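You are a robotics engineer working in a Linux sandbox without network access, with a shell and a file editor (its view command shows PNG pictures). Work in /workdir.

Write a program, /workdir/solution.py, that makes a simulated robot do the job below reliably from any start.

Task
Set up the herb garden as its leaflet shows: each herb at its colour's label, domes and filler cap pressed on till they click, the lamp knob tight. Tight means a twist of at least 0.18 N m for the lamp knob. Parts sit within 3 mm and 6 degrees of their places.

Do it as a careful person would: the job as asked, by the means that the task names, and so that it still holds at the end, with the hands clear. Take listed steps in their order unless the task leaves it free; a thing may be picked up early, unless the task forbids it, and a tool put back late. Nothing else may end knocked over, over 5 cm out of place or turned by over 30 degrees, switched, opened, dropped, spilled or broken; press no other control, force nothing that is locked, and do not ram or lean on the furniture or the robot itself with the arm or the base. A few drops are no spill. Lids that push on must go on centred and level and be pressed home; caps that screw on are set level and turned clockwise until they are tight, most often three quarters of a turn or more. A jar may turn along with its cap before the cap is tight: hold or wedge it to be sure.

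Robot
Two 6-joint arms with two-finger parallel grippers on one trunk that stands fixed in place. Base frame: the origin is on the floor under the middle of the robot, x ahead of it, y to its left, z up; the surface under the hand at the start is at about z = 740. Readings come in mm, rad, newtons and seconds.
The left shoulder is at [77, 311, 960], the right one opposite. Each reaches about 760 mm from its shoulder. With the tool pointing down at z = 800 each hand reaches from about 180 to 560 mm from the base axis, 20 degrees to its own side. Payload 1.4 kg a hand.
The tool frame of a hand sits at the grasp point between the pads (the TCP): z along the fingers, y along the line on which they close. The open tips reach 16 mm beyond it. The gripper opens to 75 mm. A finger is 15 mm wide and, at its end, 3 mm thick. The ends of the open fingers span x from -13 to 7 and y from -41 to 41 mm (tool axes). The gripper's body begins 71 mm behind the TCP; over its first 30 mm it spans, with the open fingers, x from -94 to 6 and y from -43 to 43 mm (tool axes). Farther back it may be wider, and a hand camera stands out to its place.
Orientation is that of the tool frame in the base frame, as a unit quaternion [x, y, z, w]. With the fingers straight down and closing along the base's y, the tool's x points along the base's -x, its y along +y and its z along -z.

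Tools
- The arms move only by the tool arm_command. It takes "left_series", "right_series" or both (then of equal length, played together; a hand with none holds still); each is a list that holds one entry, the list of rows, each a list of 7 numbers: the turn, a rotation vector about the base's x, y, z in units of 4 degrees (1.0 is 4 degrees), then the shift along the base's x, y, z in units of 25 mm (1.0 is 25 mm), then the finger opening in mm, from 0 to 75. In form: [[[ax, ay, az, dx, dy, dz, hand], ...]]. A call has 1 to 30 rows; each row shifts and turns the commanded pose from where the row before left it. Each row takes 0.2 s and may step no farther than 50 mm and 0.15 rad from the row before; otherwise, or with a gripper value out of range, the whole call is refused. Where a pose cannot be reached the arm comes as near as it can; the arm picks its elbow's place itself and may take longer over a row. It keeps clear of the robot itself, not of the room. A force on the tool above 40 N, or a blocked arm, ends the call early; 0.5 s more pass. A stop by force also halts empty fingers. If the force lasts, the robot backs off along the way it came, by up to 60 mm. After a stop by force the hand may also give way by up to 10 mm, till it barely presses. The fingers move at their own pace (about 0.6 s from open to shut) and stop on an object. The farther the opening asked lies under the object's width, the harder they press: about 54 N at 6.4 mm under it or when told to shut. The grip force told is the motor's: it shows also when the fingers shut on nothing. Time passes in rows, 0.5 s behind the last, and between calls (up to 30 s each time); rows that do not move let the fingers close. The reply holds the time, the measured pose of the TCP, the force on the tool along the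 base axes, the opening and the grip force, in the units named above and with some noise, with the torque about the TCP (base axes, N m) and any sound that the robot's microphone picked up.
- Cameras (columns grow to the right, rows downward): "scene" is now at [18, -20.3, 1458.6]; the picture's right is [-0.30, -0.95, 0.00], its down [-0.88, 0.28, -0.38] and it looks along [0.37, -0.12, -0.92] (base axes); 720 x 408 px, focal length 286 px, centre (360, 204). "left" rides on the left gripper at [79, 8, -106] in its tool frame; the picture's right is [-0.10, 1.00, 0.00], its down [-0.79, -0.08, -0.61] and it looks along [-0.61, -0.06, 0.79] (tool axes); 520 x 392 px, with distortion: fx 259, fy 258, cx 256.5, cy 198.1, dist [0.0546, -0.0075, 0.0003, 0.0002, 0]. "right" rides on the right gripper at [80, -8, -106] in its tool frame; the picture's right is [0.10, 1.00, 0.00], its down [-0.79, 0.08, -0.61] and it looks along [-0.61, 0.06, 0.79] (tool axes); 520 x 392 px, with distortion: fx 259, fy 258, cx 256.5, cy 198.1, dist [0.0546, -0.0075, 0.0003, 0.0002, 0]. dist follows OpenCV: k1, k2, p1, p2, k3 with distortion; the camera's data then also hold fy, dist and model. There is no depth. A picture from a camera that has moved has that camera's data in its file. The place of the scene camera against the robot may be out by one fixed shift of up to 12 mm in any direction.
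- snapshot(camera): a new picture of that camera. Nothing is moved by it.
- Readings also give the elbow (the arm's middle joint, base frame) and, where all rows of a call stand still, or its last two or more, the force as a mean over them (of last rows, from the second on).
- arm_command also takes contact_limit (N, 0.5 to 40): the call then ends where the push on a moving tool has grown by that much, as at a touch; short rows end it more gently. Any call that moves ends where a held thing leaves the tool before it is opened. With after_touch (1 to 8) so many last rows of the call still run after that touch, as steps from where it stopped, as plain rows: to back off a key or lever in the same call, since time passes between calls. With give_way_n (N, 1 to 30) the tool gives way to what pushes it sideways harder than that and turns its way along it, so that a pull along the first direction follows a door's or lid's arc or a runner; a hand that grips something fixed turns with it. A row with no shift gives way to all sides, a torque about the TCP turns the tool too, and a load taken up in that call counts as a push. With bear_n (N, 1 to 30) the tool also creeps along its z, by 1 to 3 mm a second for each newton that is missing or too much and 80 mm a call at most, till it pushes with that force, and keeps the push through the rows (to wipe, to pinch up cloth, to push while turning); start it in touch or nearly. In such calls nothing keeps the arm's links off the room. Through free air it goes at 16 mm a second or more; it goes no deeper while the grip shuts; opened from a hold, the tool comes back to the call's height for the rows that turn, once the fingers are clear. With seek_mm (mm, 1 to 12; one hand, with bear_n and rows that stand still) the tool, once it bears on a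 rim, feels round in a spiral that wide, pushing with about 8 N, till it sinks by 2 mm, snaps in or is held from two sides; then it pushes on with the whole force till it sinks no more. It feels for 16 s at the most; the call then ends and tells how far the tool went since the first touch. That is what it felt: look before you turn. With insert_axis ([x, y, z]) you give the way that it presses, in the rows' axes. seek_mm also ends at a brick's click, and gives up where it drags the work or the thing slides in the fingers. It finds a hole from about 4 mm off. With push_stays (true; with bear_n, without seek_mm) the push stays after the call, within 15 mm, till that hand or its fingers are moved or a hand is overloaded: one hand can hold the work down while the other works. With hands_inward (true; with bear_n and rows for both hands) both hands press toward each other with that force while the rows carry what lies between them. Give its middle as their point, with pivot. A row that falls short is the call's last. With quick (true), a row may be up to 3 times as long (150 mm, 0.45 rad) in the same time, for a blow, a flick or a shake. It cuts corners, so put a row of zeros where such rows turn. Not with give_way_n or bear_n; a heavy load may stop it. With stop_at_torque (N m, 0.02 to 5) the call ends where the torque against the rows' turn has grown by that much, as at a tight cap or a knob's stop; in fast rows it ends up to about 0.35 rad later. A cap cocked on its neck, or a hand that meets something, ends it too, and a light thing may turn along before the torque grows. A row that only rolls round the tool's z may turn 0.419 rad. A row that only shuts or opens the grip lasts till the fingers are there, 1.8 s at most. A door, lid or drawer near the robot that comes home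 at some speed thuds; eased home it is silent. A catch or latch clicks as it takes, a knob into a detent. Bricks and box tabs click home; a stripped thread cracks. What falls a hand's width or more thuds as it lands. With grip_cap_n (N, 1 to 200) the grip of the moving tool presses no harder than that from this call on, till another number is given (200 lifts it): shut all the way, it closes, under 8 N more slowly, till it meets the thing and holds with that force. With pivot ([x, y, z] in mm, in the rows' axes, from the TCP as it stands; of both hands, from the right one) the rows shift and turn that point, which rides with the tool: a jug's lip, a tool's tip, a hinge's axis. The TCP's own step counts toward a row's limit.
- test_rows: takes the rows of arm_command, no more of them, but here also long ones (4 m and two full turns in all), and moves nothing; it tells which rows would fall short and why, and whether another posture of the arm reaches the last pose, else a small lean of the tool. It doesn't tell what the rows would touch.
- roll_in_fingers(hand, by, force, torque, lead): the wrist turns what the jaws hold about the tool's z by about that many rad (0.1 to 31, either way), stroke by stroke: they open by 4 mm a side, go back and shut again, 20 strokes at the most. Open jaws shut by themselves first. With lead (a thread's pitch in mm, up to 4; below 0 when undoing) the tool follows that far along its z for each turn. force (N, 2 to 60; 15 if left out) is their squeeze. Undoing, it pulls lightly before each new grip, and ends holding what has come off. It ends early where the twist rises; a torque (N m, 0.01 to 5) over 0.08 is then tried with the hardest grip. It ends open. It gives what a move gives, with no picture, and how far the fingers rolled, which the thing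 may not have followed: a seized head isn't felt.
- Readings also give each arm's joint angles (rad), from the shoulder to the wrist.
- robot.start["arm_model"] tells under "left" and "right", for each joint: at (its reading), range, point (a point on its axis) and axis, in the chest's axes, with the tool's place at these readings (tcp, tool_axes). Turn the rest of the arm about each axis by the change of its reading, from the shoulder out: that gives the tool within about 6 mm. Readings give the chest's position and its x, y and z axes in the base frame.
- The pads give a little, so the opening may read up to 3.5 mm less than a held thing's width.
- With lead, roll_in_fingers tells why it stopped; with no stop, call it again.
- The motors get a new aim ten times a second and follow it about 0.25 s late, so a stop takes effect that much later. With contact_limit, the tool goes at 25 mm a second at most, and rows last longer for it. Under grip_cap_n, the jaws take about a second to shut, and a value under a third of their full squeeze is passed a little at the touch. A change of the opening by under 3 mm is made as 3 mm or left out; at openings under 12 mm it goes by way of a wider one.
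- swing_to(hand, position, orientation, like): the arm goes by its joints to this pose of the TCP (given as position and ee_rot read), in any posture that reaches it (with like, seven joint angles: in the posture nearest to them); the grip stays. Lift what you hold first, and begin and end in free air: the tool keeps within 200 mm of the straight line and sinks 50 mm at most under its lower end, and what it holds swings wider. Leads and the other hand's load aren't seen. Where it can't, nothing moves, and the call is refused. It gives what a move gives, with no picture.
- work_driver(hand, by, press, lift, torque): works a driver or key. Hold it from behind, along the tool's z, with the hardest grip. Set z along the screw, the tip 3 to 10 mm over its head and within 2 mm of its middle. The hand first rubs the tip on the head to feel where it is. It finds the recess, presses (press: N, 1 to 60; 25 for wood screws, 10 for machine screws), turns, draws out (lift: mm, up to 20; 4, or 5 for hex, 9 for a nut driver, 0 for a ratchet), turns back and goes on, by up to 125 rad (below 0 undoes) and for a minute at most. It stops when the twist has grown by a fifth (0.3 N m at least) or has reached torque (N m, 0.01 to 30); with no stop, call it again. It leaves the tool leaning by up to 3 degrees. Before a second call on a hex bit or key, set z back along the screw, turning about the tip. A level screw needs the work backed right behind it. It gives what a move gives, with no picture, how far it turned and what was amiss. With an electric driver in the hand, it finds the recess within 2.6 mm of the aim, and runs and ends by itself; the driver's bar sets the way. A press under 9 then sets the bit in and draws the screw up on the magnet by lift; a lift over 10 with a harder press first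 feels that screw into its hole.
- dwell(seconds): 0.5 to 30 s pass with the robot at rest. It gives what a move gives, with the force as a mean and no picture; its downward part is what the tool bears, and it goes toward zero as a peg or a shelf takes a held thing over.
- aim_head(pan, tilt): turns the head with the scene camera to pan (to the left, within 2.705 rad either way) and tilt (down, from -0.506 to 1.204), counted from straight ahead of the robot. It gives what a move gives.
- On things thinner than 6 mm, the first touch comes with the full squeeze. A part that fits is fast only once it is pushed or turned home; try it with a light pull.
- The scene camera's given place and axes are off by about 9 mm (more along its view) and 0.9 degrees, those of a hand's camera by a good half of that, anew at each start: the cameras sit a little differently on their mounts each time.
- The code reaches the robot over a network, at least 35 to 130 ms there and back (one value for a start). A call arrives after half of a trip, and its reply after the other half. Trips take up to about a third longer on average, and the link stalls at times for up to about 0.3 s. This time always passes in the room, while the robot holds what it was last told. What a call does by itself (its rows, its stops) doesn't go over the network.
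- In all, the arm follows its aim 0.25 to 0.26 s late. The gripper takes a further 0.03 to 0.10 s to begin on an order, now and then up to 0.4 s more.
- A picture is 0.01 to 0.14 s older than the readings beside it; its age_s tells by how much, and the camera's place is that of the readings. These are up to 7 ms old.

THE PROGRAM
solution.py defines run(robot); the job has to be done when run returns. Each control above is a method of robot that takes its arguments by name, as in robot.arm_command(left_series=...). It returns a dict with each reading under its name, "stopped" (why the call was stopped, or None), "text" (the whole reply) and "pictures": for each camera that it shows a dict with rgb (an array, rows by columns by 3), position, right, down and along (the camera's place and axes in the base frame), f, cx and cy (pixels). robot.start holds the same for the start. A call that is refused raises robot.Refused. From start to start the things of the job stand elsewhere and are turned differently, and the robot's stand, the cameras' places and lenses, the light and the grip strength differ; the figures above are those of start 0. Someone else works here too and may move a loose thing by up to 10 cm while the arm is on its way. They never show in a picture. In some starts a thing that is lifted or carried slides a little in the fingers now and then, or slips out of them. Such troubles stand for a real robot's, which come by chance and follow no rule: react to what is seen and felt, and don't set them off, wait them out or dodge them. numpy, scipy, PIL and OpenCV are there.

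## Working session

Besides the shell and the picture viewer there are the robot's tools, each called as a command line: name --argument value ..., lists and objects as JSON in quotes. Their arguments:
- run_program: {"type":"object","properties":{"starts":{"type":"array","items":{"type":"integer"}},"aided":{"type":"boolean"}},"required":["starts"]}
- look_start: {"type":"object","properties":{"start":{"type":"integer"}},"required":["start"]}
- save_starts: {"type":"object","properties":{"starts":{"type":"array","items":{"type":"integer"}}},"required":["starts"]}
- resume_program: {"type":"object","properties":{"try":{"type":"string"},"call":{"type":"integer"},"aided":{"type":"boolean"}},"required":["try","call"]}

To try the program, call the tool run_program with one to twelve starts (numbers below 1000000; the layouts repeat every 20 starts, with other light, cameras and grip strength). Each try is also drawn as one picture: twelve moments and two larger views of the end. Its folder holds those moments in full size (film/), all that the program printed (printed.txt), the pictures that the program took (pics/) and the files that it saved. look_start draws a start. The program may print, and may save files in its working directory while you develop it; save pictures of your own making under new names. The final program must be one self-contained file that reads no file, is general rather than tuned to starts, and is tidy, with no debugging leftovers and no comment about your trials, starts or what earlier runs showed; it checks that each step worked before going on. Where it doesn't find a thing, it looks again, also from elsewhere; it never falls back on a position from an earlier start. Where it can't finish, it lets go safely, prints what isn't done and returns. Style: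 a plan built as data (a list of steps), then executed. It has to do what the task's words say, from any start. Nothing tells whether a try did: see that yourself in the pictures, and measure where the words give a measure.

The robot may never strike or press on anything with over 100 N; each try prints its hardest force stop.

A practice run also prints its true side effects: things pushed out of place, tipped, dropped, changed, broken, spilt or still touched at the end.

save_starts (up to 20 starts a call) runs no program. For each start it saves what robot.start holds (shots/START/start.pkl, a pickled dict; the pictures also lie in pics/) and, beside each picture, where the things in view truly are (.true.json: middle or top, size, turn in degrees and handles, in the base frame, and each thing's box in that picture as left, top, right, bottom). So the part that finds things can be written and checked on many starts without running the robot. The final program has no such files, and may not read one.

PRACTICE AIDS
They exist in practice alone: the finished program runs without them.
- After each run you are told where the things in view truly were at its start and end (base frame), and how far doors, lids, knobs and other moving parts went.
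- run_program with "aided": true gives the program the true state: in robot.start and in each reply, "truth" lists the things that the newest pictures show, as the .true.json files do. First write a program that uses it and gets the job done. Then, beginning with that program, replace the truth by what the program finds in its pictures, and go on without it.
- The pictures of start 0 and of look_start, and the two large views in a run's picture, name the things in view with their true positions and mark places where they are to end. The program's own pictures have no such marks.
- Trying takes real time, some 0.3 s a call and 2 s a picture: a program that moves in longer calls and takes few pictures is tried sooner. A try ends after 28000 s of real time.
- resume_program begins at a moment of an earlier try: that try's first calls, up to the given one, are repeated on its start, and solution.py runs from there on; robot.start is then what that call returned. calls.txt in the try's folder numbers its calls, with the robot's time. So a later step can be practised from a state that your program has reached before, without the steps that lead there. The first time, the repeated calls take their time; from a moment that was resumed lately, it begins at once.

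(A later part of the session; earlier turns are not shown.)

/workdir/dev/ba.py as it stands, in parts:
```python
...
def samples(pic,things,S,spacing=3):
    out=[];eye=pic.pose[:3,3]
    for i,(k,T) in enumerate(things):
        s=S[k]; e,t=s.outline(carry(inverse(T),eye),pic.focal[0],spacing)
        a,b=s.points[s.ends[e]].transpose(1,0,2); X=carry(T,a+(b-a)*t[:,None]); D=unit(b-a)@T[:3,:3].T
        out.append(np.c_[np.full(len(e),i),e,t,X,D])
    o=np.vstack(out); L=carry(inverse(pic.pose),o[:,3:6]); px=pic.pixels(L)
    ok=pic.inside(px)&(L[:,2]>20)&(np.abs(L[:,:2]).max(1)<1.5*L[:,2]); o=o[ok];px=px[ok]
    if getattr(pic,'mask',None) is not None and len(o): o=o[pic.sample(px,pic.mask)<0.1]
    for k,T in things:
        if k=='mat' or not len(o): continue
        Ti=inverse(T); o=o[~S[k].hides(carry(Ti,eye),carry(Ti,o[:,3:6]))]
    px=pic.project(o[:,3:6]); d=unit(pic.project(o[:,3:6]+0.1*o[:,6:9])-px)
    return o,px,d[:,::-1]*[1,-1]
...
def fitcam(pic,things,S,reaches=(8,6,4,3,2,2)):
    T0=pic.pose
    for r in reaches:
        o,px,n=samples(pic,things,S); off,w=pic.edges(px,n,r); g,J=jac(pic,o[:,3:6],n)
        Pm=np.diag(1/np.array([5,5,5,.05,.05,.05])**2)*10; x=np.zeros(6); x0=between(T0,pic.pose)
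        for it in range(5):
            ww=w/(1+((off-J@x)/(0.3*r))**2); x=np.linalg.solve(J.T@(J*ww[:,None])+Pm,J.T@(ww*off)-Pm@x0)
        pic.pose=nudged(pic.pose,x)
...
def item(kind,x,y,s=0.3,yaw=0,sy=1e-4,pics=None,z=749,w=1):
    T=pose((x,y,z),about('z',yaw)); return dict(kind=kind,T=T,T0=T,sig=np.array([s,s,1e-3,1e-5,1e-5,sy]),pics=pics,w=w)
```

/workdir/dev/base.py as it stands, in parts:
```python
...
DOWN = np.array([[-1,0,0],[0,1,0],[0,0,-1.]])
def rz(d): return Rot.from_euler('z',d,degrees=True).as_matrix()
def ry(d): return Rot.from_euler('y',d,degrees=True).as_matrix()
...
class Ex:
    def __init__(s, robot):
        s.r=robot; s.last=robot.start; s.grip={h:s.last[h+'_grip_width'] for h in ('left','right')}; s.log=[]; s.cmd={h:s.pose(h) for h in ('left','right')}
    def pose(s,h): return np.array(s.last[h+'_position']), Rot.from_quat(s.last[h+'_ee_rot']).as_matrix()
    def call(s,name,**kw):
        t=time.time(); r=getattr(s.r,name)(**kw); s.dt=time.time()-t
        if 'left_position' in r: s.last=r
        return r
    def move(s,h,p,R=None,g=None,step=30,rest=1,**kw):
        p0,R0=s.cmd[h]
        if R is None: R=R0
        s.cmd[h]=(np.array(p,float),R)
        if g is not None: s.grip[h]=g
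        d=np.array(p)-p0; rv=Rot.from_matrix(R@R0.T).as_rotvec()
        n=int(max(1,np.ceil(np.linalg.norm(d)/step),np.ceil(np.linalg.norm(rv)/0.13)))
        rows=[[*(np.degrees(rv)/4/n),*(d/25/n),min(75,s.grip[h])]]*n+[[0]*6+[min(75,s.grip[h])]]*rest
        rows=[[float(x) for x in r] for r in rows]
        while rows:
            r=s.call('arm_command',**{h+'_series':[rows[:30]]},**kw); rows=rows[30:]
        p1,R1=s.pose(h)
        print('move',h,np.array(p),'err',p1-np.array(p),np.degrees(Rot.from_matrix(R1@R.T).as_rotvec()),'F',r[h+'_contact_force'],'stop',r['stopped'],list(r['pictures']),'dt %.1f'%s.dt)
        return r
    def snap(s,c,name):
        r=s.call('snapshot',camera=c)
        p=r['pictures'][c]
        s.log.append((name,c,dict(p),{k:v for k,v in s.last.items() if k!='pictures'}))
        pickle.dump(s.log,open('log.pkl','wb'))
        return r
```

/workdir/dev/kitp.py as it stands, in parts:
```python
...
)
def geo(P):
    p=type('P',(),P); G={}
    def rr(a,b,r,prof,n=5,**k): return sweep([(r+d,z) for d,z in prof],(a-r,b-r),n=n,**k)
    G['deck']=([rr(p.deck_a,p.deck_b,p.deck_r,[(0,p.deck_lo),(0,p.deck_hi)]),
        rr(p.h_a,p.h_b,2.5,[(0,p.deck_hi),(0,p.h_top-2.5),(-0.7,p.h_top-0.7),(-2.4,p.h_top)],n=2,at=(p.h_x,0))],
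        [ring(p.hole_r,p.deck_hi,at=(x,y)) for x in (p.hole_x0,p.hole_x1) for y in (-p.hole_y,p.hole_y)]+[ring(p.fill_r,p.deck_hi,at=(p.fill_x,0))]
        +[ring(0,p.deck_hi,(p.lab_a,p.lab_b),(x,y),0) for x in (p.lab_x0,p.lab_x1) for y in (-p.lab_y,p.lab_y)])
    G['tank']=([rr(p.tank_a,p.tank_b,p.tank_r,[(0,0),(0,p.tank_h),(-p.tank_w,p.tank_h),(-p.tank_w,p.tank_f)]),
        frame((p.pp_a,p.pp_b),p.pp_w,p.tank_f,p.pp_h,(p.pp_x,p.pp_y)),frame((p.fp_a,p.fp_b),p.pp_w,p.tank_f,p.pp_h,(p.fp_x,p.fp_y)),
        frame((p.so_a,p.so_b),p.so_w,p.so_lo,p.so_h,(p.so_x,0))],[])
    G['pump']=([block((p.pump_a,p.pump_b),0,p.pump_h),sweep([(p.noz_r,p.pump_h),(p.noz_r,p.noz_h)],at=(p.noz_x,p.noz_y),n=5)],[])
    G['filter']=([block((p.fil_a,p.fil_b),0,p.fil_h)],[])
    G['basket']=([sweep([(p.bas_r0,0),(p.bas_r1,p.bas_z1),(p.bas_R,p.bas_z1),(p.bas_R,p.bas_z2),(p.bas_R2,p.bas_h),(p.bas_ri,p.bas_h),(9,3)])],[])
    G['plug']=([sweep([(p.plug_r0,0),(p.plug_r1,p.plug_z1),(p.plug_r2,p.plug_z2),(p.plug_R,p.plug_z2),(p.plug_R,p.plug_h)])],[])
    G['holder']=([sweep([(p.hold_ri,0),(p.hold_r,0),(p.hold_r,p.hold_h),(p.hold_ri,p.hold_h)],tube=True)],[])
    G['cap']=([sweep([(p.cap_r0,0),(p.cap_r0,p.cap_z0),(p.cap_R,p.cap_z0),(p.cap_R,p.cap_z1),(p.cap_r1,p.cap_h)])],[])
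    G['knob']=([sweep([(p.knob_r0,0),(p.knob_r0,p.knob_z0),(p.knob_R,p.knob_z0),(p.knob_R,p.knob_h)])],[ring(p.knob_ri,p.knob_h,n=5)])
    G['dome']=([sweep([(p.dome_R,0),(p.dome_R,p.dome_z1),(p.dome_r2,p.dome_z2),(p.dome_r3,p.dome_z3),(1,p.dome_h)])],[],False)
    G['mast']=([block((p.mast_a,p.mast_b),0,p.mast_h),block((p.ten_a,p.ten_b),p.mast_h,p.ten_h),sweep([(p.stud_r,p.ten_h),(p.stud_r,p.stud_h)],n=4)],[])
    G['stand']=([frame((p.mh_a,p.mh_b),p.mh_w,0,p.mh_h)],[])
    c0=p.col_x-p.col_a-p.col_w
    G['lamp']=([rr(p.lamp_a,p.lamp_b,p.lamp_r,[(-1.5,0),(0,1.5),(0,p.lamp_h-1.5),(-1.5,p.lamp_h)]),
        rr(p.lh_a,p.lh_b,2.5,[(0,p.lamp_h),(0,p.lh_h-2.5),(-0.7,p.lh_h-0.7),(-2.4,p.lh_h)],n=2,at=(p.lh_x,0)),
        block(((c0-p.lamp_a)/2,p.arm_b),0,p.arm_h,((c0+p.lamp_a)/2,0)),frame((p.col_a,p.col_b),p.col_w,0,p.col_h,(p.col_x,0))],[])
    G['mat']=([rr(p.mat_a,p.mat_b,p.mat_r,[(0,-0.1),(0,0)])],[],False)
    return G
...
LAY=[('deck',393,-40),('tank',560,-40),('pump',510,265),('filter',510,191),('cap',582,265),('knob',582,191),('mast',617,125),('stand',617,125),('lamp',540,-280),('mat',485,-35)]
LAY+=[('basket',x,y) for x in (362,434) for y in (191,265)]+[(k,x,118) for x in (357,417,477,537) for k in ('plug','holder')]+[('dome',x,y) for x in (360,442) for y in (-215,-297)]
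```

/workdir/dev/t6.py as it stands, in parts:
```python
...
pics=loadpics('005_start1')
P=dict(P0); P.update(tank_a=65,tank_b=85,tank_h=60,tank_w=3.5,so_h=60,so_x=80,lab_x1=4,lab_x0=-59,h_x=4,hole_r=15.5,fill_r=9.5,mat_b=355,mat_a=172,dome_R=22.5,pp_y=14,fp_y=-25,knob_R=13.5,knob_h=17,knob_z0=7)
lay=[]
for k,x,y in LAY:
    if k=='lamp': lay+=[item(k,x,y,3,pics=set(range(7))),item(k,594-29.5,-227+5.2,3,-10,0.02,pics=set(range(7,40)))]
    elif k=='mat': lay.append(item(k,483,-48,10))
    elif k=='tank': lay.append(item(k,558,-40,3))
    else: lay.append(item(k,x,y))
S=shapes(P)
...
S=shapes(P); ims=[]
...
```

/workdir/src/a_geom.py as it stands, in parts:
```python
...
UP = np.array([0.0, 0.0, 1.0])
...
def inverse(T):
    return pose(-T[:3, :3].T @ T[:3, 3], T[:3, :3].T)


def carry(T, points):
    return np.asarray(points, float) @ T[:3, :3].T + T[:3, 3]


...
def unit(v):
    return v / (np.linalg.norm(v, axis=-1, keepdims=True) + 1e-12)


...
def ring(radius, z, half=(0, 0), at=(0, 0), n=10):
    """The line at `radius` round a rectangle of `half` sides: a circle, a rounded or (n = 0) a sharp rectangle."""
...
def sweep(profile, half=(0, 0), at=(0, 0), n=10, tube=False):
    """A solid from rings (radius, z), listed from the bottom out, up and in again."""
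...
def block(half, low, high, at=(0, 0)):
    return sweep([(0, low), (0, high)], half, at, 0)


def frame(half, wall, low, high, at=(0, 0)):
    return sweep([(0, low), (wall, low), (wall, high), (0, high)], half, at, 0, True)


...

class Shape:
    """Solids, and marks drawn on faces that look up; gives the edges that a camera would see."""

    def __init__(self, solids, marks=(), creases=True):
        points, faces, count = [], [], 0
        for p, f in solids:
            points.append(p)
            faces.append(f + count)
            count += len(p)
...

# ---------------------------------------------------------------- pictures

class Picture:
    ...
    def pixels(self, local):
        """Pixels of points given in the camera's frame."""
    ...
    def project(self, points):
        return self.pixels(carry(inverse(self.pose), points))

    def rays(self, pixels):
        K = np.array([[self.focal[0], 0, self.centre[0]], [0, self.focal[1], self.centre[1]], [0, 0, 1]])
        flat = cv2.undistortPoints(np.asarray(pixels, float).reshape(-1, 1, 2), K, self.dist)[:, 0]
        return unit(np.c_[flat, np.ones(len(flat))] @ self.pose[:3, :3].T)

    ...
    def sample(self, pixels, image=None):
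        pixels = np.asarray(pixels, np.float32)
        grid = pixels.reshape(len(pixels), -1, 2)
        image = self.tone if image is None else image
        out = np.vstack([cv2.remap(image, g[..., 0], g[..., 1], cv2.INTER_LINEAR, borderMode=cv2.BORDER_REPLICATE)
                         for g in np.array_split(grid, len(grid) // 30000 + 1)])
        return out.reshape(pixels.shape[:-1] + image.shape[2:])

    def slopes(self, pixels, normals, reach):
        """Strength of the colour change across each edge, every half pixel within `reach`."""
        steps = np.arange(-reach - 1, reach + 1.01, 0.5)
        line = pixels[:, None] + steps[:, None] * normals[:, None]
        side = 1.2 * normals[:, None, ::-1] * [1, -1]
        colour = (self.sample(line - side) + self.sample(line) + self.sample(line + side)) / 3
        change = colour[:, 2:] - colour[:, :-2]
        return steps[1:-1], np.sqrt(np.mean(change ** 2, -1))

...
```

View /workdir/pics/m.png

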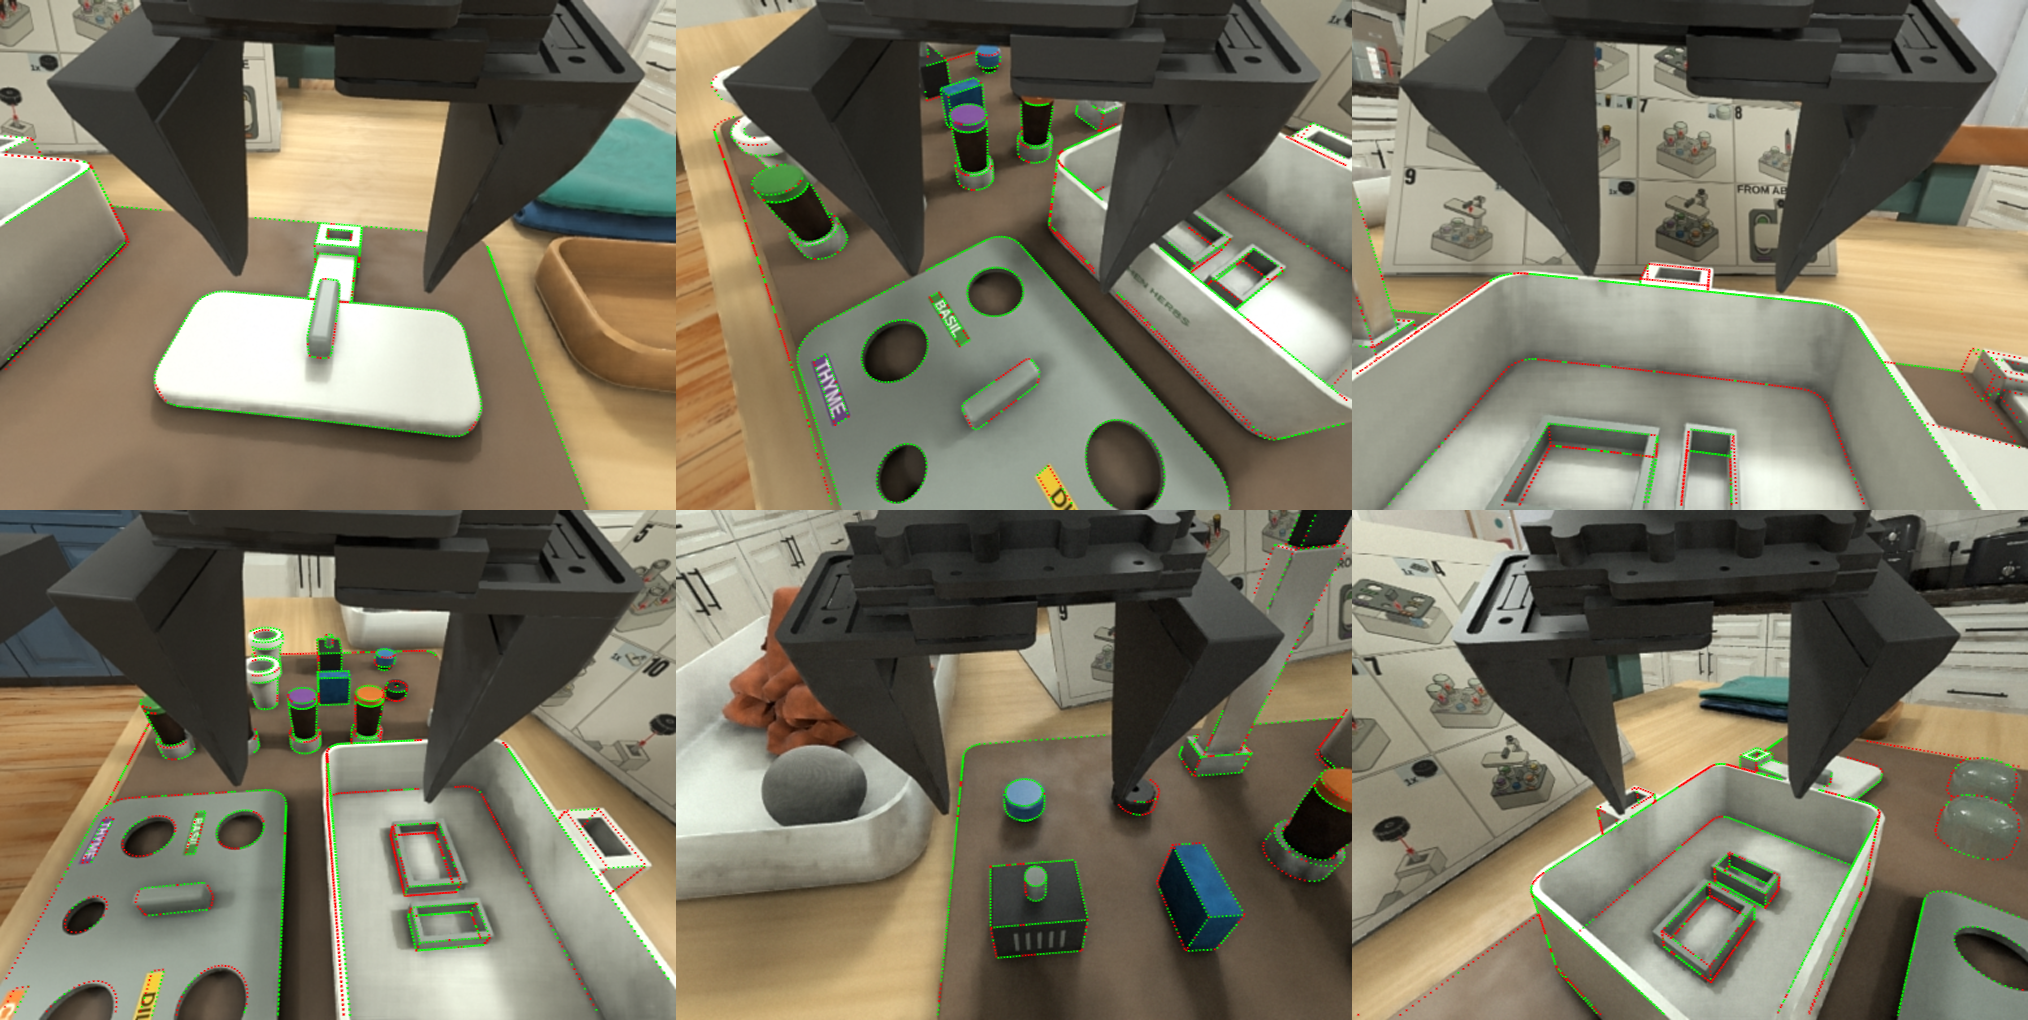

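```bash
cd /workdir; python3 - <<'E'
s=open('src/a_geom.py').read()
i=s.index('class Shape:'); j=s.index('# ---------------------------------------------------------------- pictures')
s=s[:i]+'''def patch(line):
    """A flat mark that looks up: a label, or the mouth of a hole."""
    return line + 0.02 * UP, np.array([(0, i, i + 1) for i in range(1, len(line) - 1)])


class Shape:
    """Coloured solids; gives the edges that a camera would see, and what a ray meets."""

    def __init__(self, solids):
        starts = np.cumsum([0] + [len(points) for _, (points, _) in solids])
        self.points = np.vstack([points for _, (points, _) in solids])
        self.faces = np.vstack([faces + start for (_, (_, faces)), start in zip(solids, starts)])
        self.colours = np.vstack([np.tile(colour, (len(faces), 1)) for colour, (_, faces) in solids]).astype(float)
        a, b, c = self.points[self.faces].transpose(1, 0, 2)
        self.normals = unit(np.cross(b - a, c - a))
        sides = {}
        for k, face in enumerate(self.faces.tolist()):
            for i, j in zip(face, face[1:] + face[:1]):
                sides[i, j] = k
        edges = np.array([(i, j, k, sides.get((j, i), k)) for (i, j), k in sides.items() if i < j or (j, i) not in sides])
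        bend = np.sum(self.normals[edges[:, 2]] * self.normals[edges[:, 3]], 1)
        bend[edges[:, 2] == edges[:, 3]] = 0
        edges, self.sharp = edges[bend < 0.99999], bend[bend < 0.99999] < 0.6
        self.ends, self.left, self.right = edges[:, :2], self.normals[edges[:, 2]], self.normals[edges[:, 3]]
        self.middle = (self.points.min(0) + self.points.max(0)) / 2
        self.radius = np.linalg.norm(self.points - self.middle, axis=1).max()

    def outline(self, eye, focal, spacing):
        """Edge numbers and places along them, about `spacing` pixels apart, seen from `eye`."""
        a, b = self.points[self.ends].transpose(1, 0, 2)
        sight = eye - (a + b) / 2
        distance = np.maximum(np.linalg.norm(sight, axis=1), 30)
        left, right = np.sum(self.left * sight, 1) > 0, np.sum(self.right * sight, 1) > 0
        seen = np.flatnonzero((left != right) | (self.sharp & left & right))
        length = np.linalg.norm(np.cross((b - a)[seen], unit(sight[seen])), axis=1) * focal / distance[seen]
        total = np.r_[0, np.cumsum(length)]
        marks = np.arange(spacing / 2, total[-1], spacing)
        k = np.searchsorted(total, marks) - 1
        return seen[k], (marks - total[k]) / length[k]

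    def cast(self, eye, rays):
        """For unit rays from `eye`: the numbers of those that meet a face, how far off, and which face."""
        towards = self.middle - eye
        near = np.flatnonzero(towards @ towards - np.maximum(rays @ towards, 0) ** 2 < self.radius ** 2)
        front = np.flatnonzero(np.sum((self.points[self.faces[:, 0]] - eye) * self.normals, 1) < 0)
        if not len(near) or not len(front):
            return near[:0], near[:0], near[:0]
        a, b, c = (self.points[self.faces[front]] - eye).transpose(1, 0, 2)
        u, v, w = (rays[near] @ np.cross(p, q).T for p, q in ((b, a), (c, b), (a, c)))
        i, j = np.nonzero((u >= 0) & (v >= 0) & (w >= 0))
        return near[i], np.sum(a * np.cross(c, b), 1)[j] / (u[i, j] + v[i, j] + w[i, j] + 1e-9), front[j]


def cast(things, eye, rays, ground):
    """Distance, shaded colour and number (-1: none) of the first thing on each ray; things are (shape, pose)."""
    depth, colour, owner = np.full(len(rays), 1e4), np.tile(np.array(ground, float), (len(rays), 1)), np.full(len(rays), -1)
    for k, (shape, T) in enumerate(things):
        i, far, face = shape.cast(carry(inverse(T), eye), rays @ T[:3, :3])
        order = np.argsort(-far)
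        order = order[far[order] < depth[i[order]]]
        i, face = i[order], face[order]
        depth[i], owner[i] = far[order], k
        colour[i] = shape.colours[face] * (0.65 + 0.35 * shape.normals[face] @ T[2, :3])[:, None]
    return depth, colour, owner


'''+s[j:]
i=s.index('    def slopes(')
s=s[:i]+'''    def edges(self, pixels, normals, contrast, reach, floor=2.0):
        """For each point the offset of the likeliest edge along its normal, and that edge's weight (0: none)."""
        steps = np.arange(-reach - 1, reach + 1.01, 0.5)
        line = pixels[:, None] + steps[:, None] * normals[:, None]
        side = 1.2 * normals[:, None, ::-1] * [1, -1]
        colour = (self.sample(line - side) + self.sample(line) + self.sample(line + side)) / 3
        change = colour[:, 2:] - colour[:, :-2]
        known = np.linalg.norm(contrast, axis=1, keepdims=True) > 12
        slope = np.where(known, np.einsum("nkc,nc->nk", change, unit(contrast)), np.linalg.norm(change, axis=2)) / 3 ** 0.5
        before, at, after, steps = slope[:, :-2], slope[:, 1:-1], slope[:, 2:], steps[2:-2]
        peak = (at >= before) & (at > after) & (at > floor)
        merit = peak * np.sqrt(np.abs(at)) * np.exp(-0.5 * (steps / (0.6 * reach)) ** 2)
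        row, k = np.arange(len(pixels)), merit.argmax(1)
        before, at, after = before[row, k], at[row, k], after[row, k]
        offset = steps[k] + 0.25 * (after - before) / np.maximum(2 * at - before - after, 1e-6)
        found = peak[row, k]
        return np.where(found, offset, 0), found * np.where(known[:, 0], 1, 0.3) * at ** 2 / (at ** 2 + (2.5 * floor) ** 2)
'''
open('src/a_geom.py','w').write(s)

s=open('dev/kitp.py').read()
i=s.index('def geo(P)'); j=s.index('LAY=')
s=s[:i]+'''WHITE=(225,228,218);GREY=(135,146,138);BLACK=(50,50,48);BLUE=(45,115,175);SOIL=(45,28,18);METAL=(190,188,178);DARK=(50,42,35);MAT=(122,98,80);WOOD=(215,180,125);GLASS=(150,160,140)
def geo(P):
    p=type('P',(),P); G={}
    def rr(a,b,r,prof,n=5,**k): return sweep([(r+d,z) for d,z in prof],(a-r,b-r),n=n,**k)
    G['deck']=[(GREY,rr(p.deck_a,p.deck_b,p.deck_r,[(0,p.deck_lo),(0,p.deck_hi)])),
        (GREY,rr(p.h_a,p.h_b,2.5,[(0,p.deck_hi),(0,p.h_top-2.5),(-0.7,p.h_top-0.7),(-2.4,p.h_top)],n=2,at=(p.h_x,0)))]
    G['deck']+=[(DARK,patch(ring(p.hole_r,p.deck_hi,at=(x,y)))) for x in (p.hole_x0,p.hole_x1) for y in (-p.hole_y,p.hole_y)]+[(DARK,patch(ring(p.fill_r,p.deck_hi,at=(p.fill_x,0))))]
    G['deck']+=[(c,patch(ring(0,p.deck_hi,(p.lab_a,p.lab_b),(x,y),0))) for c,x,y in [((60,140,50),p.lab_x1,p.lab_y),((225,190,45),p.lab_x1,-p.lab_y),((125,70,150),p.lab_x0,p.lab_y),((225,125,45),p.lab_x0,-p.lab_y)]]
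    G['tank']=[(WHITE,rr(p.tank_a,p.tank_b,p.tank_r,[(0,0),(0,p.tank_h),(-p.tank_w,p.tank_h),(-p.tank_w,p.tank_f)])),
        (GREY,frame((p.pp_a,p.pp_b),p.pp_w,p.tank_f,p.pp_h,(p.pp_x,p.pp_y))),(GREY,frame((p.fp_a,p.fp_b),p.pp_w,p.tank_f,p.pp_h,(p.fp_x,p.fp_y))),
        (WHITE,frame((p.so_a,p.so_b),p.so_w,p.so_lo,p.so_h,(p.so_x,0)))]
    G['pump']=[(BLACK,block((p.pump_a,p.pump_b),0,p.pump_h)),(GREY,sweep([(p.noz_r,p.pump_h),(p.noz_r,p.noz_h)],at=(p.noz_x,p.noz_y),n=5))]
    G['filter']=[((25,90,150),block((p.fil_a,p.fil_b),0,p.fil_h))]
    G['basket']=[(WHITE,sweep([(p.bas_r0,0),(p.bas_r1,p.bas_z1),(p.bas_R,p.bas_z1),(p.bas_R,p.bas_z2),(p.bas_R2,p.bas_h),(p.bas_ri,p.bas_h),(9,3)]))]
    for k,c in dict(basil=(55,135,40),dill=(215,175,40),thyme=(130,65,150),chive=(225,120,40)).items():
        G[k]=[(SOIL,sweep([(p.plug_r0,0),(p.plug_r1,p.plug_z1),(p.plug_r2,p.plug_z2)])),(c,sweep([(p.plug_R,p.plug_z2),(p.plug_R,p.plug_h)]))]
    G['holder']=[((185,185,175),sweep([(p.hold_ri,0),(p.hold_r,0),(p.hold_r,p.hold_h),(p.hold_ri,p.hold_h)],tube=True))]
    G['cap']=[(BLUE,sweep([(p.cap_r0,0),(p.cap_r0,p.cap_z0),(p.cap_R,p.cap_z0),(p.cap_R,p.cap_z1),(p.cap_r1,p.cap_h)]))]
    G['knob']=[(BLACK,sweep([(p.knob_r0,0),(p.knob_r0,p.knob_z0),(p.knob_R,p.knob_z0),(p.knob_R,p.knob_h)])),((5,5,5),patch(ring(p.knob_ri,p.knob_h,n=5)))]
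    G['dome']=[(GLASS,sweep([(p.dome_R,0),(p.dome_R,p.dome_z1),(p.dome_r2,p.dome_z2),(p.dome_r3,p.dome_z3),(1,p.dome_h)]))]
    G['mast']=[((235,228,215),block((p.mast_a,p.mast_b),0,p.mast_h)),(BLACK,block((p.ten_a,p.ten_b),p.mast_h,p.ten_h)),(METAL,sweep([(p.stud_r,p.ten_h),(p.stud_r,p.stud_h)],n=4))]
    G['stand']=[((185,185,175),frame((p.mh_a,p.mh_b),p.mh_w,0,p.mh_h))]
    c0=p.col_x-p.col_a-p.col_w
    G['lamp']=[(WHITE,rr(p.lamp_a,p.lamp_b,p.lamp_r,[(-1.5,0),(0,1.5),(0,p.lamp_h-1.5),(-1.5,p.lamp_h)])),
        (GREY,rr(p.lh_a,p.lh_b,2.5,[(0,p.lamp_h),(0,p.lh_h-2.5),(-0.7,p.lh_h-0.7),(-2.4,p.lh_h)],n=2,at=(p.lh_x,0))),
        (WHITE,block(((c0-p.lamp_a)/2,p.arm_b),0,p.arm_h,((c0+p.lamp_a)/2,0))),(WHITE,frame((p.col_a,p.col_b),p.col_w,0,p.col_h,(p.col_x,0)))]
    G['mat']=[(MAT,patch(ring(p.mat_r,-0.1,(p.mat_a-p.mat_r,p.mat_b-p.mat_r),n=5)))]
    return G
def shapes(P): return {k:Shape(v) for k,v in geo(P).items()}
def verts(P): return {k:np.vstack([s[1][0] for s in v]) for k,v in geo(P).items()}
'''+s[j:].replace("[(k,x,118) for x in (357,417,477,537) for k in ('plug','holder')]","[(k,x,118) for x,n in zip((357,417,477,537),('basil','dill','thyme','chive')) for k in (n,'holder')]")
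open('dev/kitp.py','w').write(s)

s=open('dev/ba.py').read()
i=s.index("    for k,T in things:\n        if k=='mat'"); j=s.index('def jac')
s=s[:i]+'''    if not len(o): return o,None,None
    px=pic.project(o[:,3:6]); d=unit(pic.project(o[:,3:6]+0.1*o[:,6:9])-px); n=d[:,::-1]*[1,-1]
    dep,col,own=cast([(S[k],T) for k,T in things],eye,pic.rays(np.r_[px+0.5*n,px-0.5*n]),WOOD); N=len(o)
    ok=np.minimum(dep[:N],dep[N:])>np.linalg.norm(o[:,3:6]-eye,axis=1)-3
    con=col[:N]-col[N:]
    ok&=(np.linalg.norm(con,axis=1)>12)|(np.abs(o[:,8])>0.7)
    o=np.c_[o,con]
    return o[ok],px[ok],n[ok]
'''+s[j:]
s=s.replace("pic.edges(px,n,r)","pic.edges(px,n,o[:,9:12],r)")
open('dev/ba.py','w').write(s)
s=open('dev/t6.py').read()
s=s.replace("P.update(tank_a=65,tank_b=85,tank_h=60,tank_w=3.5,so_h=60,so_x=80,lab_x1=4,lab_x0=-59,h_x=4,hole_r=15.5,fill_r=9.5,mat_b=355,mat_a=172,dome_R=22.5,pp_y=14,fp_y=-25,knob_R=13.5,knob_h=17,knob_z0=7)",
"P.update(tank_a=68,tank_b=88,tank_h=60,tank_w=3.5,so_h=60,so_x=82,lab_x1=5,lab_x0=-58.5,h_x=7,hole_r=16.6,hole_x1=36,hole_x0=-26,fill_x=-44,fill_r=10.2,deck_hi=12.5,deck_lo=8,mat_b=350,mat_a=172,dome_R=22.9,pp_y=18,fp_y=-25,knob_R=13,knob_h=17,knob_z0=7,pump_h=32,lamp_a=32,lamp_h=12,col_x=85,col_a=5.5,col_b=8.5,col_w=6.5,mh_h=18,mh_a=8.5,mh_b=13.5)")
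s=s.replace("item(k,483,-48,10)","item(k,490,-40,10)").replace("item(k,558,-40,3)","item(k,560,-40,3)").replace("item(k,x,y,3,pics","item(k,538,y,3,pics").replace("594-29.5,-227+5.2","562.2,-222")
open('dev/t6.py','w').write(s)
E
time python3 dev/t6.py | grep -v -E '^[0-9]+ (left|right)'
```

```text
reach 8 n 29931 found 0.98 med 0.339 in 0.664
reach 8 n 29999 found 0.98 med 0.319 in 0.694
reach 6 n 29882 found 0.98 med 0.298 in 0.710
reach 6 n 29557 found 0.98 med 0.293 in 0.719
reach 5 n 29470 found 0.98 med 0.268 in 0.738
reach 4 n 29508 found 0.97 med 0.251 in 0.744
reach 4 n 29453 found 0.97 med 0.248 in 0.746
reach 3 n 29516 found 0.95 med 0.231 in 0.746
reach 3 n 29543 found 0.95 med 0.226 in 0.747
reach 3 n 29556 found 0.95 med 0.226 in 0.748
reach 2 n 29552 found 0.92 med 0.200 in 0.743
reach 2 n 29545 found 0.91 med 0.193 in 0.745
reach 2 n 29520 found 0.91 med 0.191 in 0.745
{'deck_a': 68.0, 'deck_b': 88.0, 'deck_r': 16.0, 'deck_lo': -2.5, 'deck_hi': 11.8, 'h_a': 19.4, 'h_b': 6.2, 'h_x': 5.4, 'h_top': 29.0, 'hole_x1': 35.9, 'hole_x0': -26.0, 'hole_y': 52.0, 'hole_r': 16.6, 'fill_x': -44.1, 'fill_r': 10.2, 'lab_x1': 5.0, 'lab_x0': -58.5, 'lab_y': 52.0, 'lab_a': 4.2, 'lab_b': 18.0, 'tank_a': 67.8, 'tank_b': 87.9, 'tank_r': 15.7, 'tank_h': 57.3, 'tank_w': 3.9, 'tank_f': 5.5, 'pp_x': -2.0, 'pp_y': 20.1, 'pp_a': 16.9, 'pp_b': 22.8, 'pp_w': 0.0, 'pp_h': 15.3, 'fp_x': -0.4, 'fp_y': -24.8, 'fp_a': 19.8, 'fp_b': 9.4, 'so_x': 84.6, 'so_a': 7.0, 'so_b': 12.4, 'so_w': 6.4, 'so_h': 55.4, 'so_lo': 20.0, 'pump_a': 14.0, 'pump_b': 20.0, 'pump_h': 31.4, 'noz_r': 4.5, 'noz_h': 44.0, 'noz_x': -0.1, 'noz_y': -0.1, 'fil_a': 17.0, 'fil_b': 7.0, 'fil_h': 34.0, 'bas_r0': 11.8, 'bas_r1': 16.9, 'bas_z1': 38.2, 'bas_R': 20.6, 'bas_R2': 20.6, 'bas_z2': 44.8, 'bas_h': 46.3, 'bas_ri': 13.1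, 'plug_r0': 9.5, 'plug_r1': 12.3, 'plug_z1': 37.0, 'plug_r2': 12.3, 'plug_z2': 49.4, 'plug_R': 12.3, 'plug_h': 56.0, 'hold_r': 14.6, 'hold_ri': 11.3, 'hold_h': 13.8, 'cap_r0': 8.3, 'cap_z0': 5.8, 'cap_R': 12.8, 'cap_z1': 19.1, 'cap_r1': 12.0, 'cap_h': 20.0, 'knob_r0': 6.0, 'knob_z0': 4.4, 'knob_R': 12.0, 'knob_h': 16.1, 'knob_ri': 2.6, 'dome_R': 21.0, 'dome_z1': 23.4, 'dome_r2': 18.8, 'dome_z2': 29.6, 'dome_r3': 11.6, 'dome_z3': 34.0, 'dome_h': 35.0, 'mast_a': 7.0, 'mast_b': 12.0, 'mast_h': 135.4, 'ten_a': 4.7, 'ten_b': 7.8, 'ten_h': 153.7, 'stud_r': 1.0, 'stud_h': 168.0, 'mh_a': 7.8, 'mh_b': 12.9, 'mh_w': 4.1, 'mh_h': 17.4, 'lamp_a': 31.8, 'lamp_b': 75.0, 'lamp_r': 14.2, 'lamp_h': 11.3, 'lh_x': 13.7, 'lh_a': 20.1, 'lh_b': 5.7, 'lh_h': 27.0, 'arm_b': 12.8, 'arm_h': 10.4, 'col_x': 85.2, 'col_a': 5.5, 'col_b': 8.1, 'col_w': 6.9, 'col_h': 18.2, 'mat_a': 169.3, 'mat_b': 349.5, 'mat_r': 14.5}
deck [393.16 -40.07 749.  ] 0.0; tank [558.33 -40.04 749.  ] -0.0; pump [510.1  265.03 749.  ] -0.0; filter [509.95 190.99 749.  ] -0.0; cap [581.99 265.03 749.  ] 0.0; knob [581.95 191.35 749.  ] 0.0; mast [617.08 125.09 749.  ] -0.0; stand [617.11 124.98 749.  ] -0.0; lamp [ 537.41 -280.14  749.  ] 0.0; lamp [ 561.66 -221.76  749.  ] -10.2; mat [491.56 -39.74 749.  ] -0.0; basket [362.   190.97 749.  ] -0.0; basket [361.94 264.98 749.  ] 0.0; basket [433.95 190.94 749.  ] 0.0; basket [433.9  264.93 749.  ] 0.0; basil [357.08 117.98 749.  ] -0.0; holder [357.   117.94 749.  ] -0.0; dill [416.97 118.06 749.  ] -0.0; holder [417.04 117.91 749.  ] -0.0; thyme [477.02 118.04 749.  ] 0.0; holder [477.04 117.92 749.  ] 0.0; chive [536.98 117.97 749.  ] 0.0; holder [537.03 117.95 749.  ] -0.0; dome [ 359.92 -214.9   749.  ] -0.0; dome [ 360.02 -297.06  749.  ] -0.0; dome [ 441.91 -214.94  749.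  ] 0.0; dome [ 441.76 -297.13  749.  ] 0.0; 0 right [ 3.3  -1.09 -3.48 -0.47  0.88  0.07]
real	0m35.443s
user	0m46.615s
sys	0m0.610s
```

View /workdir/pics/m.png

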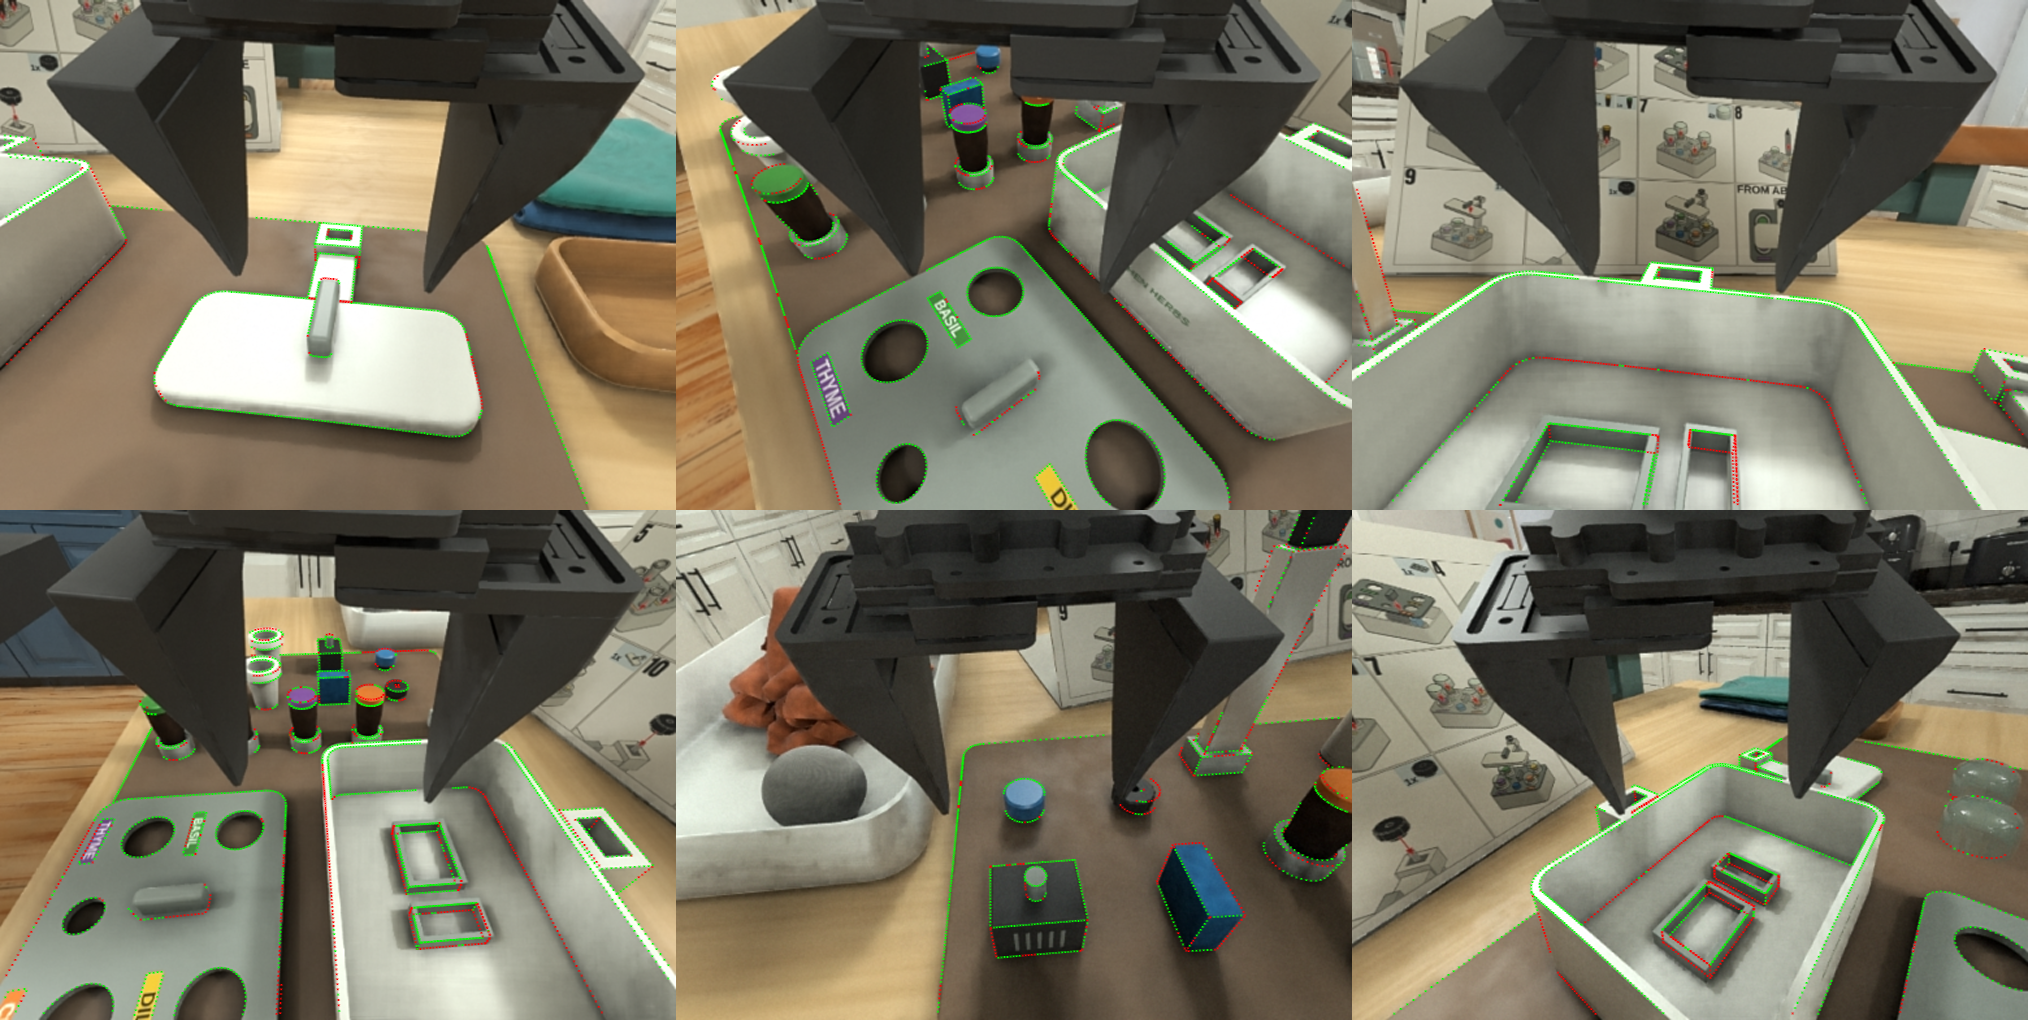

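```bash
cd /workdir; python3 - <<'E'
s=open('dev/base.py').read()
s=s.replace("if 'left_position' in r: s.last=r\n","if 'left_position' in r:\n            s.last=r; s.calls.append((name,kw,{k:v for k,v in r.items() if k!='pictures'},dict(s.cmd)))\n")
s=s.replace("s.log=[];","s.log=[]; s.calls=[]; s.quiet=False;")
s=s.replace("        print('move'","        if not s.quiet: print('move'")
s=s.replace("        pickle.dump(s.log,open('log.pkl','wb'))\n        return r","        return r\n    def save(s): pickle.dump(s.log,open('log.pkl','wb')); pickle.dump(s.calls,open('calls.pkl','wb'))")
open('dev/base.py','w').write(s)
E
cat > solution.py <<'E'
import sys; sys.path.insert(0,'/workdir/dev')
from base import *; from kin import *
def run(robot):
    e=Ex(robot); e.quiet=True
    e.move('right',[330,-330,1000],DOWN)
    # small steps with the left hand over the tank
    R=rz(-40)@ry(-35)@DOWN
    e.move('left',[450,100,980],R); e.move('left',[540,0,900],R)
    p=np.array([540,0,880.]); e.move('left',p)
    for ax,n in ((2,12),(0,6),(1,6)):
        for sg in (-1,1,1,-1):
            for i in range(n//2):
                p=p.copy(); p[ax]+=2*sg*(1.5 if ax==2 else 1); e.move('left',p,rest=0)
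    rng=np.random.default_rng(0)
    for i in range(25):
        e.move('left',p+rng.uniform(-15,15,3),Rot.from_rotvec(rng.uniform(-.05,.05,3)).as_matrix()@R,rest=0)
    e.call('dwell',seconds=2)
    e.move('left',[450,100,980],R); e.move('left',[300,350,980],DOWN)
    # tank
    R=rz(20)@ry(-20)@DOWN
    e.quiet=False
    e.snap('scene','before')
    e.move('right',[520,-90,880],R,g=0)
    e.move('right',[520,-90,812],R); e.snap('right','in')
    r=e.move('right',[480,-90,812],R,step=4,contact_limit=12); print(r['text'])
    e.cmd['right']=e.pose('right')
    e.snap('right','pulled')
    e.move('right',e.cmd['right'][0]+[15,0,0]); e.move('right',[500,-90,900]); e.move('right',[330,-330,1000],DOWN,g=75)
    e.snap('scene','after')
    e.save()
E
```

```text
(no output)
```

run_program --starts '[2]'

```text
start 2: the program ran to its end; ended at 87 s after 90 calls; force stops 0; side effects: none; picture: runs/006_start2/film.png
truly, at the start (base frame, mm): water pump middle [510.0, 265.0, 771.0], turned -90.0 degrees; pump filter middle [510.0, 191.0, 766.0], turned -90.0 degrees; grow deck middle [393.0, -40.0, 763.0], turned -90.0 degrees; grow basket middle [434.0, 265.0, 773.0], turned -90.0 degrees; basil plug middle [357.0, 118.0, 777.0], turned -90.0 degrees; grow basket middle [434.0, 191.0, 773.0], turned -90.0 degrees; dill plug middle [417.0, 118.0, 777.0], turned -90.0 degrees; grow basket middle [362.0, 265.0, 773.0], turned -90.0 degrees; thyme plug middle [477.0, 118.0, 777.0], turned -90.0 degrees; grow basket middle [362.0, 191.0, 773.0], turned -90.0 degrees; chive plug middle [537.0, 118.0, 777.0], turned -90.0 degrees; lamp mast middle [617.0, 125.0, 833.0], turned -90.0 degrees; grow lamp middle [570.0, -280.0, 762.0], turned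 -90.0 degrees; filler cap middle [582.0, 265.0, 759.0], turned -90.0 degrees; grow dome middle [360.0, -215.0, 767.0], turned -90.0 degrees; grow dome middle [360.0, -297.0, 767.0], turned -90.0 degrees
truly, at the end (base frame, mm): water pump middle [510.0, 265.0, 771.0], turned -90.0 degrees; pump filter middle [510.0, 191.0, 766.0], turned -90.0 degrees; grow deck middle [393.0, -40.0, 763.0], turned -90.0 degrees; grow basket middle [434.0, 265.0, 773.0], turned -90.0 degrees; basil plug middle [357.0, 118.0, 777.0], turned -90.0 degrees; grow basket middle [434.0, 191.0, 773.0], turned -90.0 degrees; dill plug middle [417.0, 118.0, 777.0], turned -90.0 degrees; grow basket middle [362.0, 265.0, 773.0], turned -90.0 degrees; thyme plug middle [477.0, 118.0, 777.0], turned -90.0 degrees; grow basket middle [362.0, 191.0, 773.0], turned -90.0 degrees; chive plug middle [537.0, 118.0, 777.0], turned -90.0 degrees; lamp mast middle [617.0, 125.0, 833.0], turned -90.0 degrees; grow lamp middle [570.0, -280.0, 762.0], turned -90.0 degrees; filler cap middle [582.0, 265.0, 759.0], turned -90.0 degrees; grow dome middle [360.0, -215.0, 767.0], turned -90.0 degrees; grow dome middle [360.0, -297.0, 767.0], turned -90.0 degrees
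move right [520 -90 880] err [-0.6 -1.7  1.4] [ 0.2  0.  -0.2] F [-4.8, -2.7, -1.5] stop None [] dt 2.8
move right [520 -90 812] err [ 2.  -0.1  7.5] [ 0.6 -0.5 -0.1] F [0.4, 0.1, 0.7] stop None [] dt 1.3
move right [480 -90 812] err [16.1  0.5  0.1] [ 0.7 -2.7 -0.3] F [5.5, 1.4, -1.1] stop None [] dt 5.4
clock: 81.4
left_position: [299.8, 347.1, 980.1]
left_ee_rot: [-0.001, 1.0, -0.001, 0.003]
left_contact_force: [1.5, 1.0, 0.5]
left_ft_torque: [-0.04, -0.04, 0.0]
left_grip_width: 75.1
left_finger_force: 0.1
left_joint angles: [-0.166, 0.054, 0.0, 1.77, 1.312, 1.567, -0.166]
left_elbow: [94.0, 306.0, 1224.0]
right_position: [496.1, -89.5, 812.1]
right_ee_rot: [-0.168, 0.966, 0.032, 0.195]
right_contact_force: [5.5, 1.4, -1.1]
right_ft_torque: [0.0, 0.08, 0.02]
right_grip_width: 0.0
right_finger_force: 41.7
right_joint angles: [0.457, 0.756, 0.0, 1.468, 0.524, 1.618, 0.103]
right_elbow: [241.0, -211.1, 1151.9]
right joints allow a turn about the tool's z of: [1.92, -2.269]
chest position: [0.1, -0.0, 959.8]
chest axes: [[1.0, 0.0, -0.0001], [0.0, 1.0, 0.0], [0.0001, 0.0, 1.0]]
head pan, tilt: [-0.035, 1.0]
move right [511.1 -89.5 812.1] err [-14.7  -0.3   3. ] [-0.6  1.9  0.1] F [-3.7, -1.2, 0.4] stop None [] dt 2.0
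move right [500 -90 900] err [-15.6  -2.6  -9.2] [-1.1  3.2  0.4] F [-0.9, 0.1, -1.6] stop None [] dt 1.6
move right [ 330 -330 1000] err [-13.3   3.   -2.3] [0.5 2.6 0.3] F [2.0, -0.1, 0.8] stop None [] dt 2.7
```

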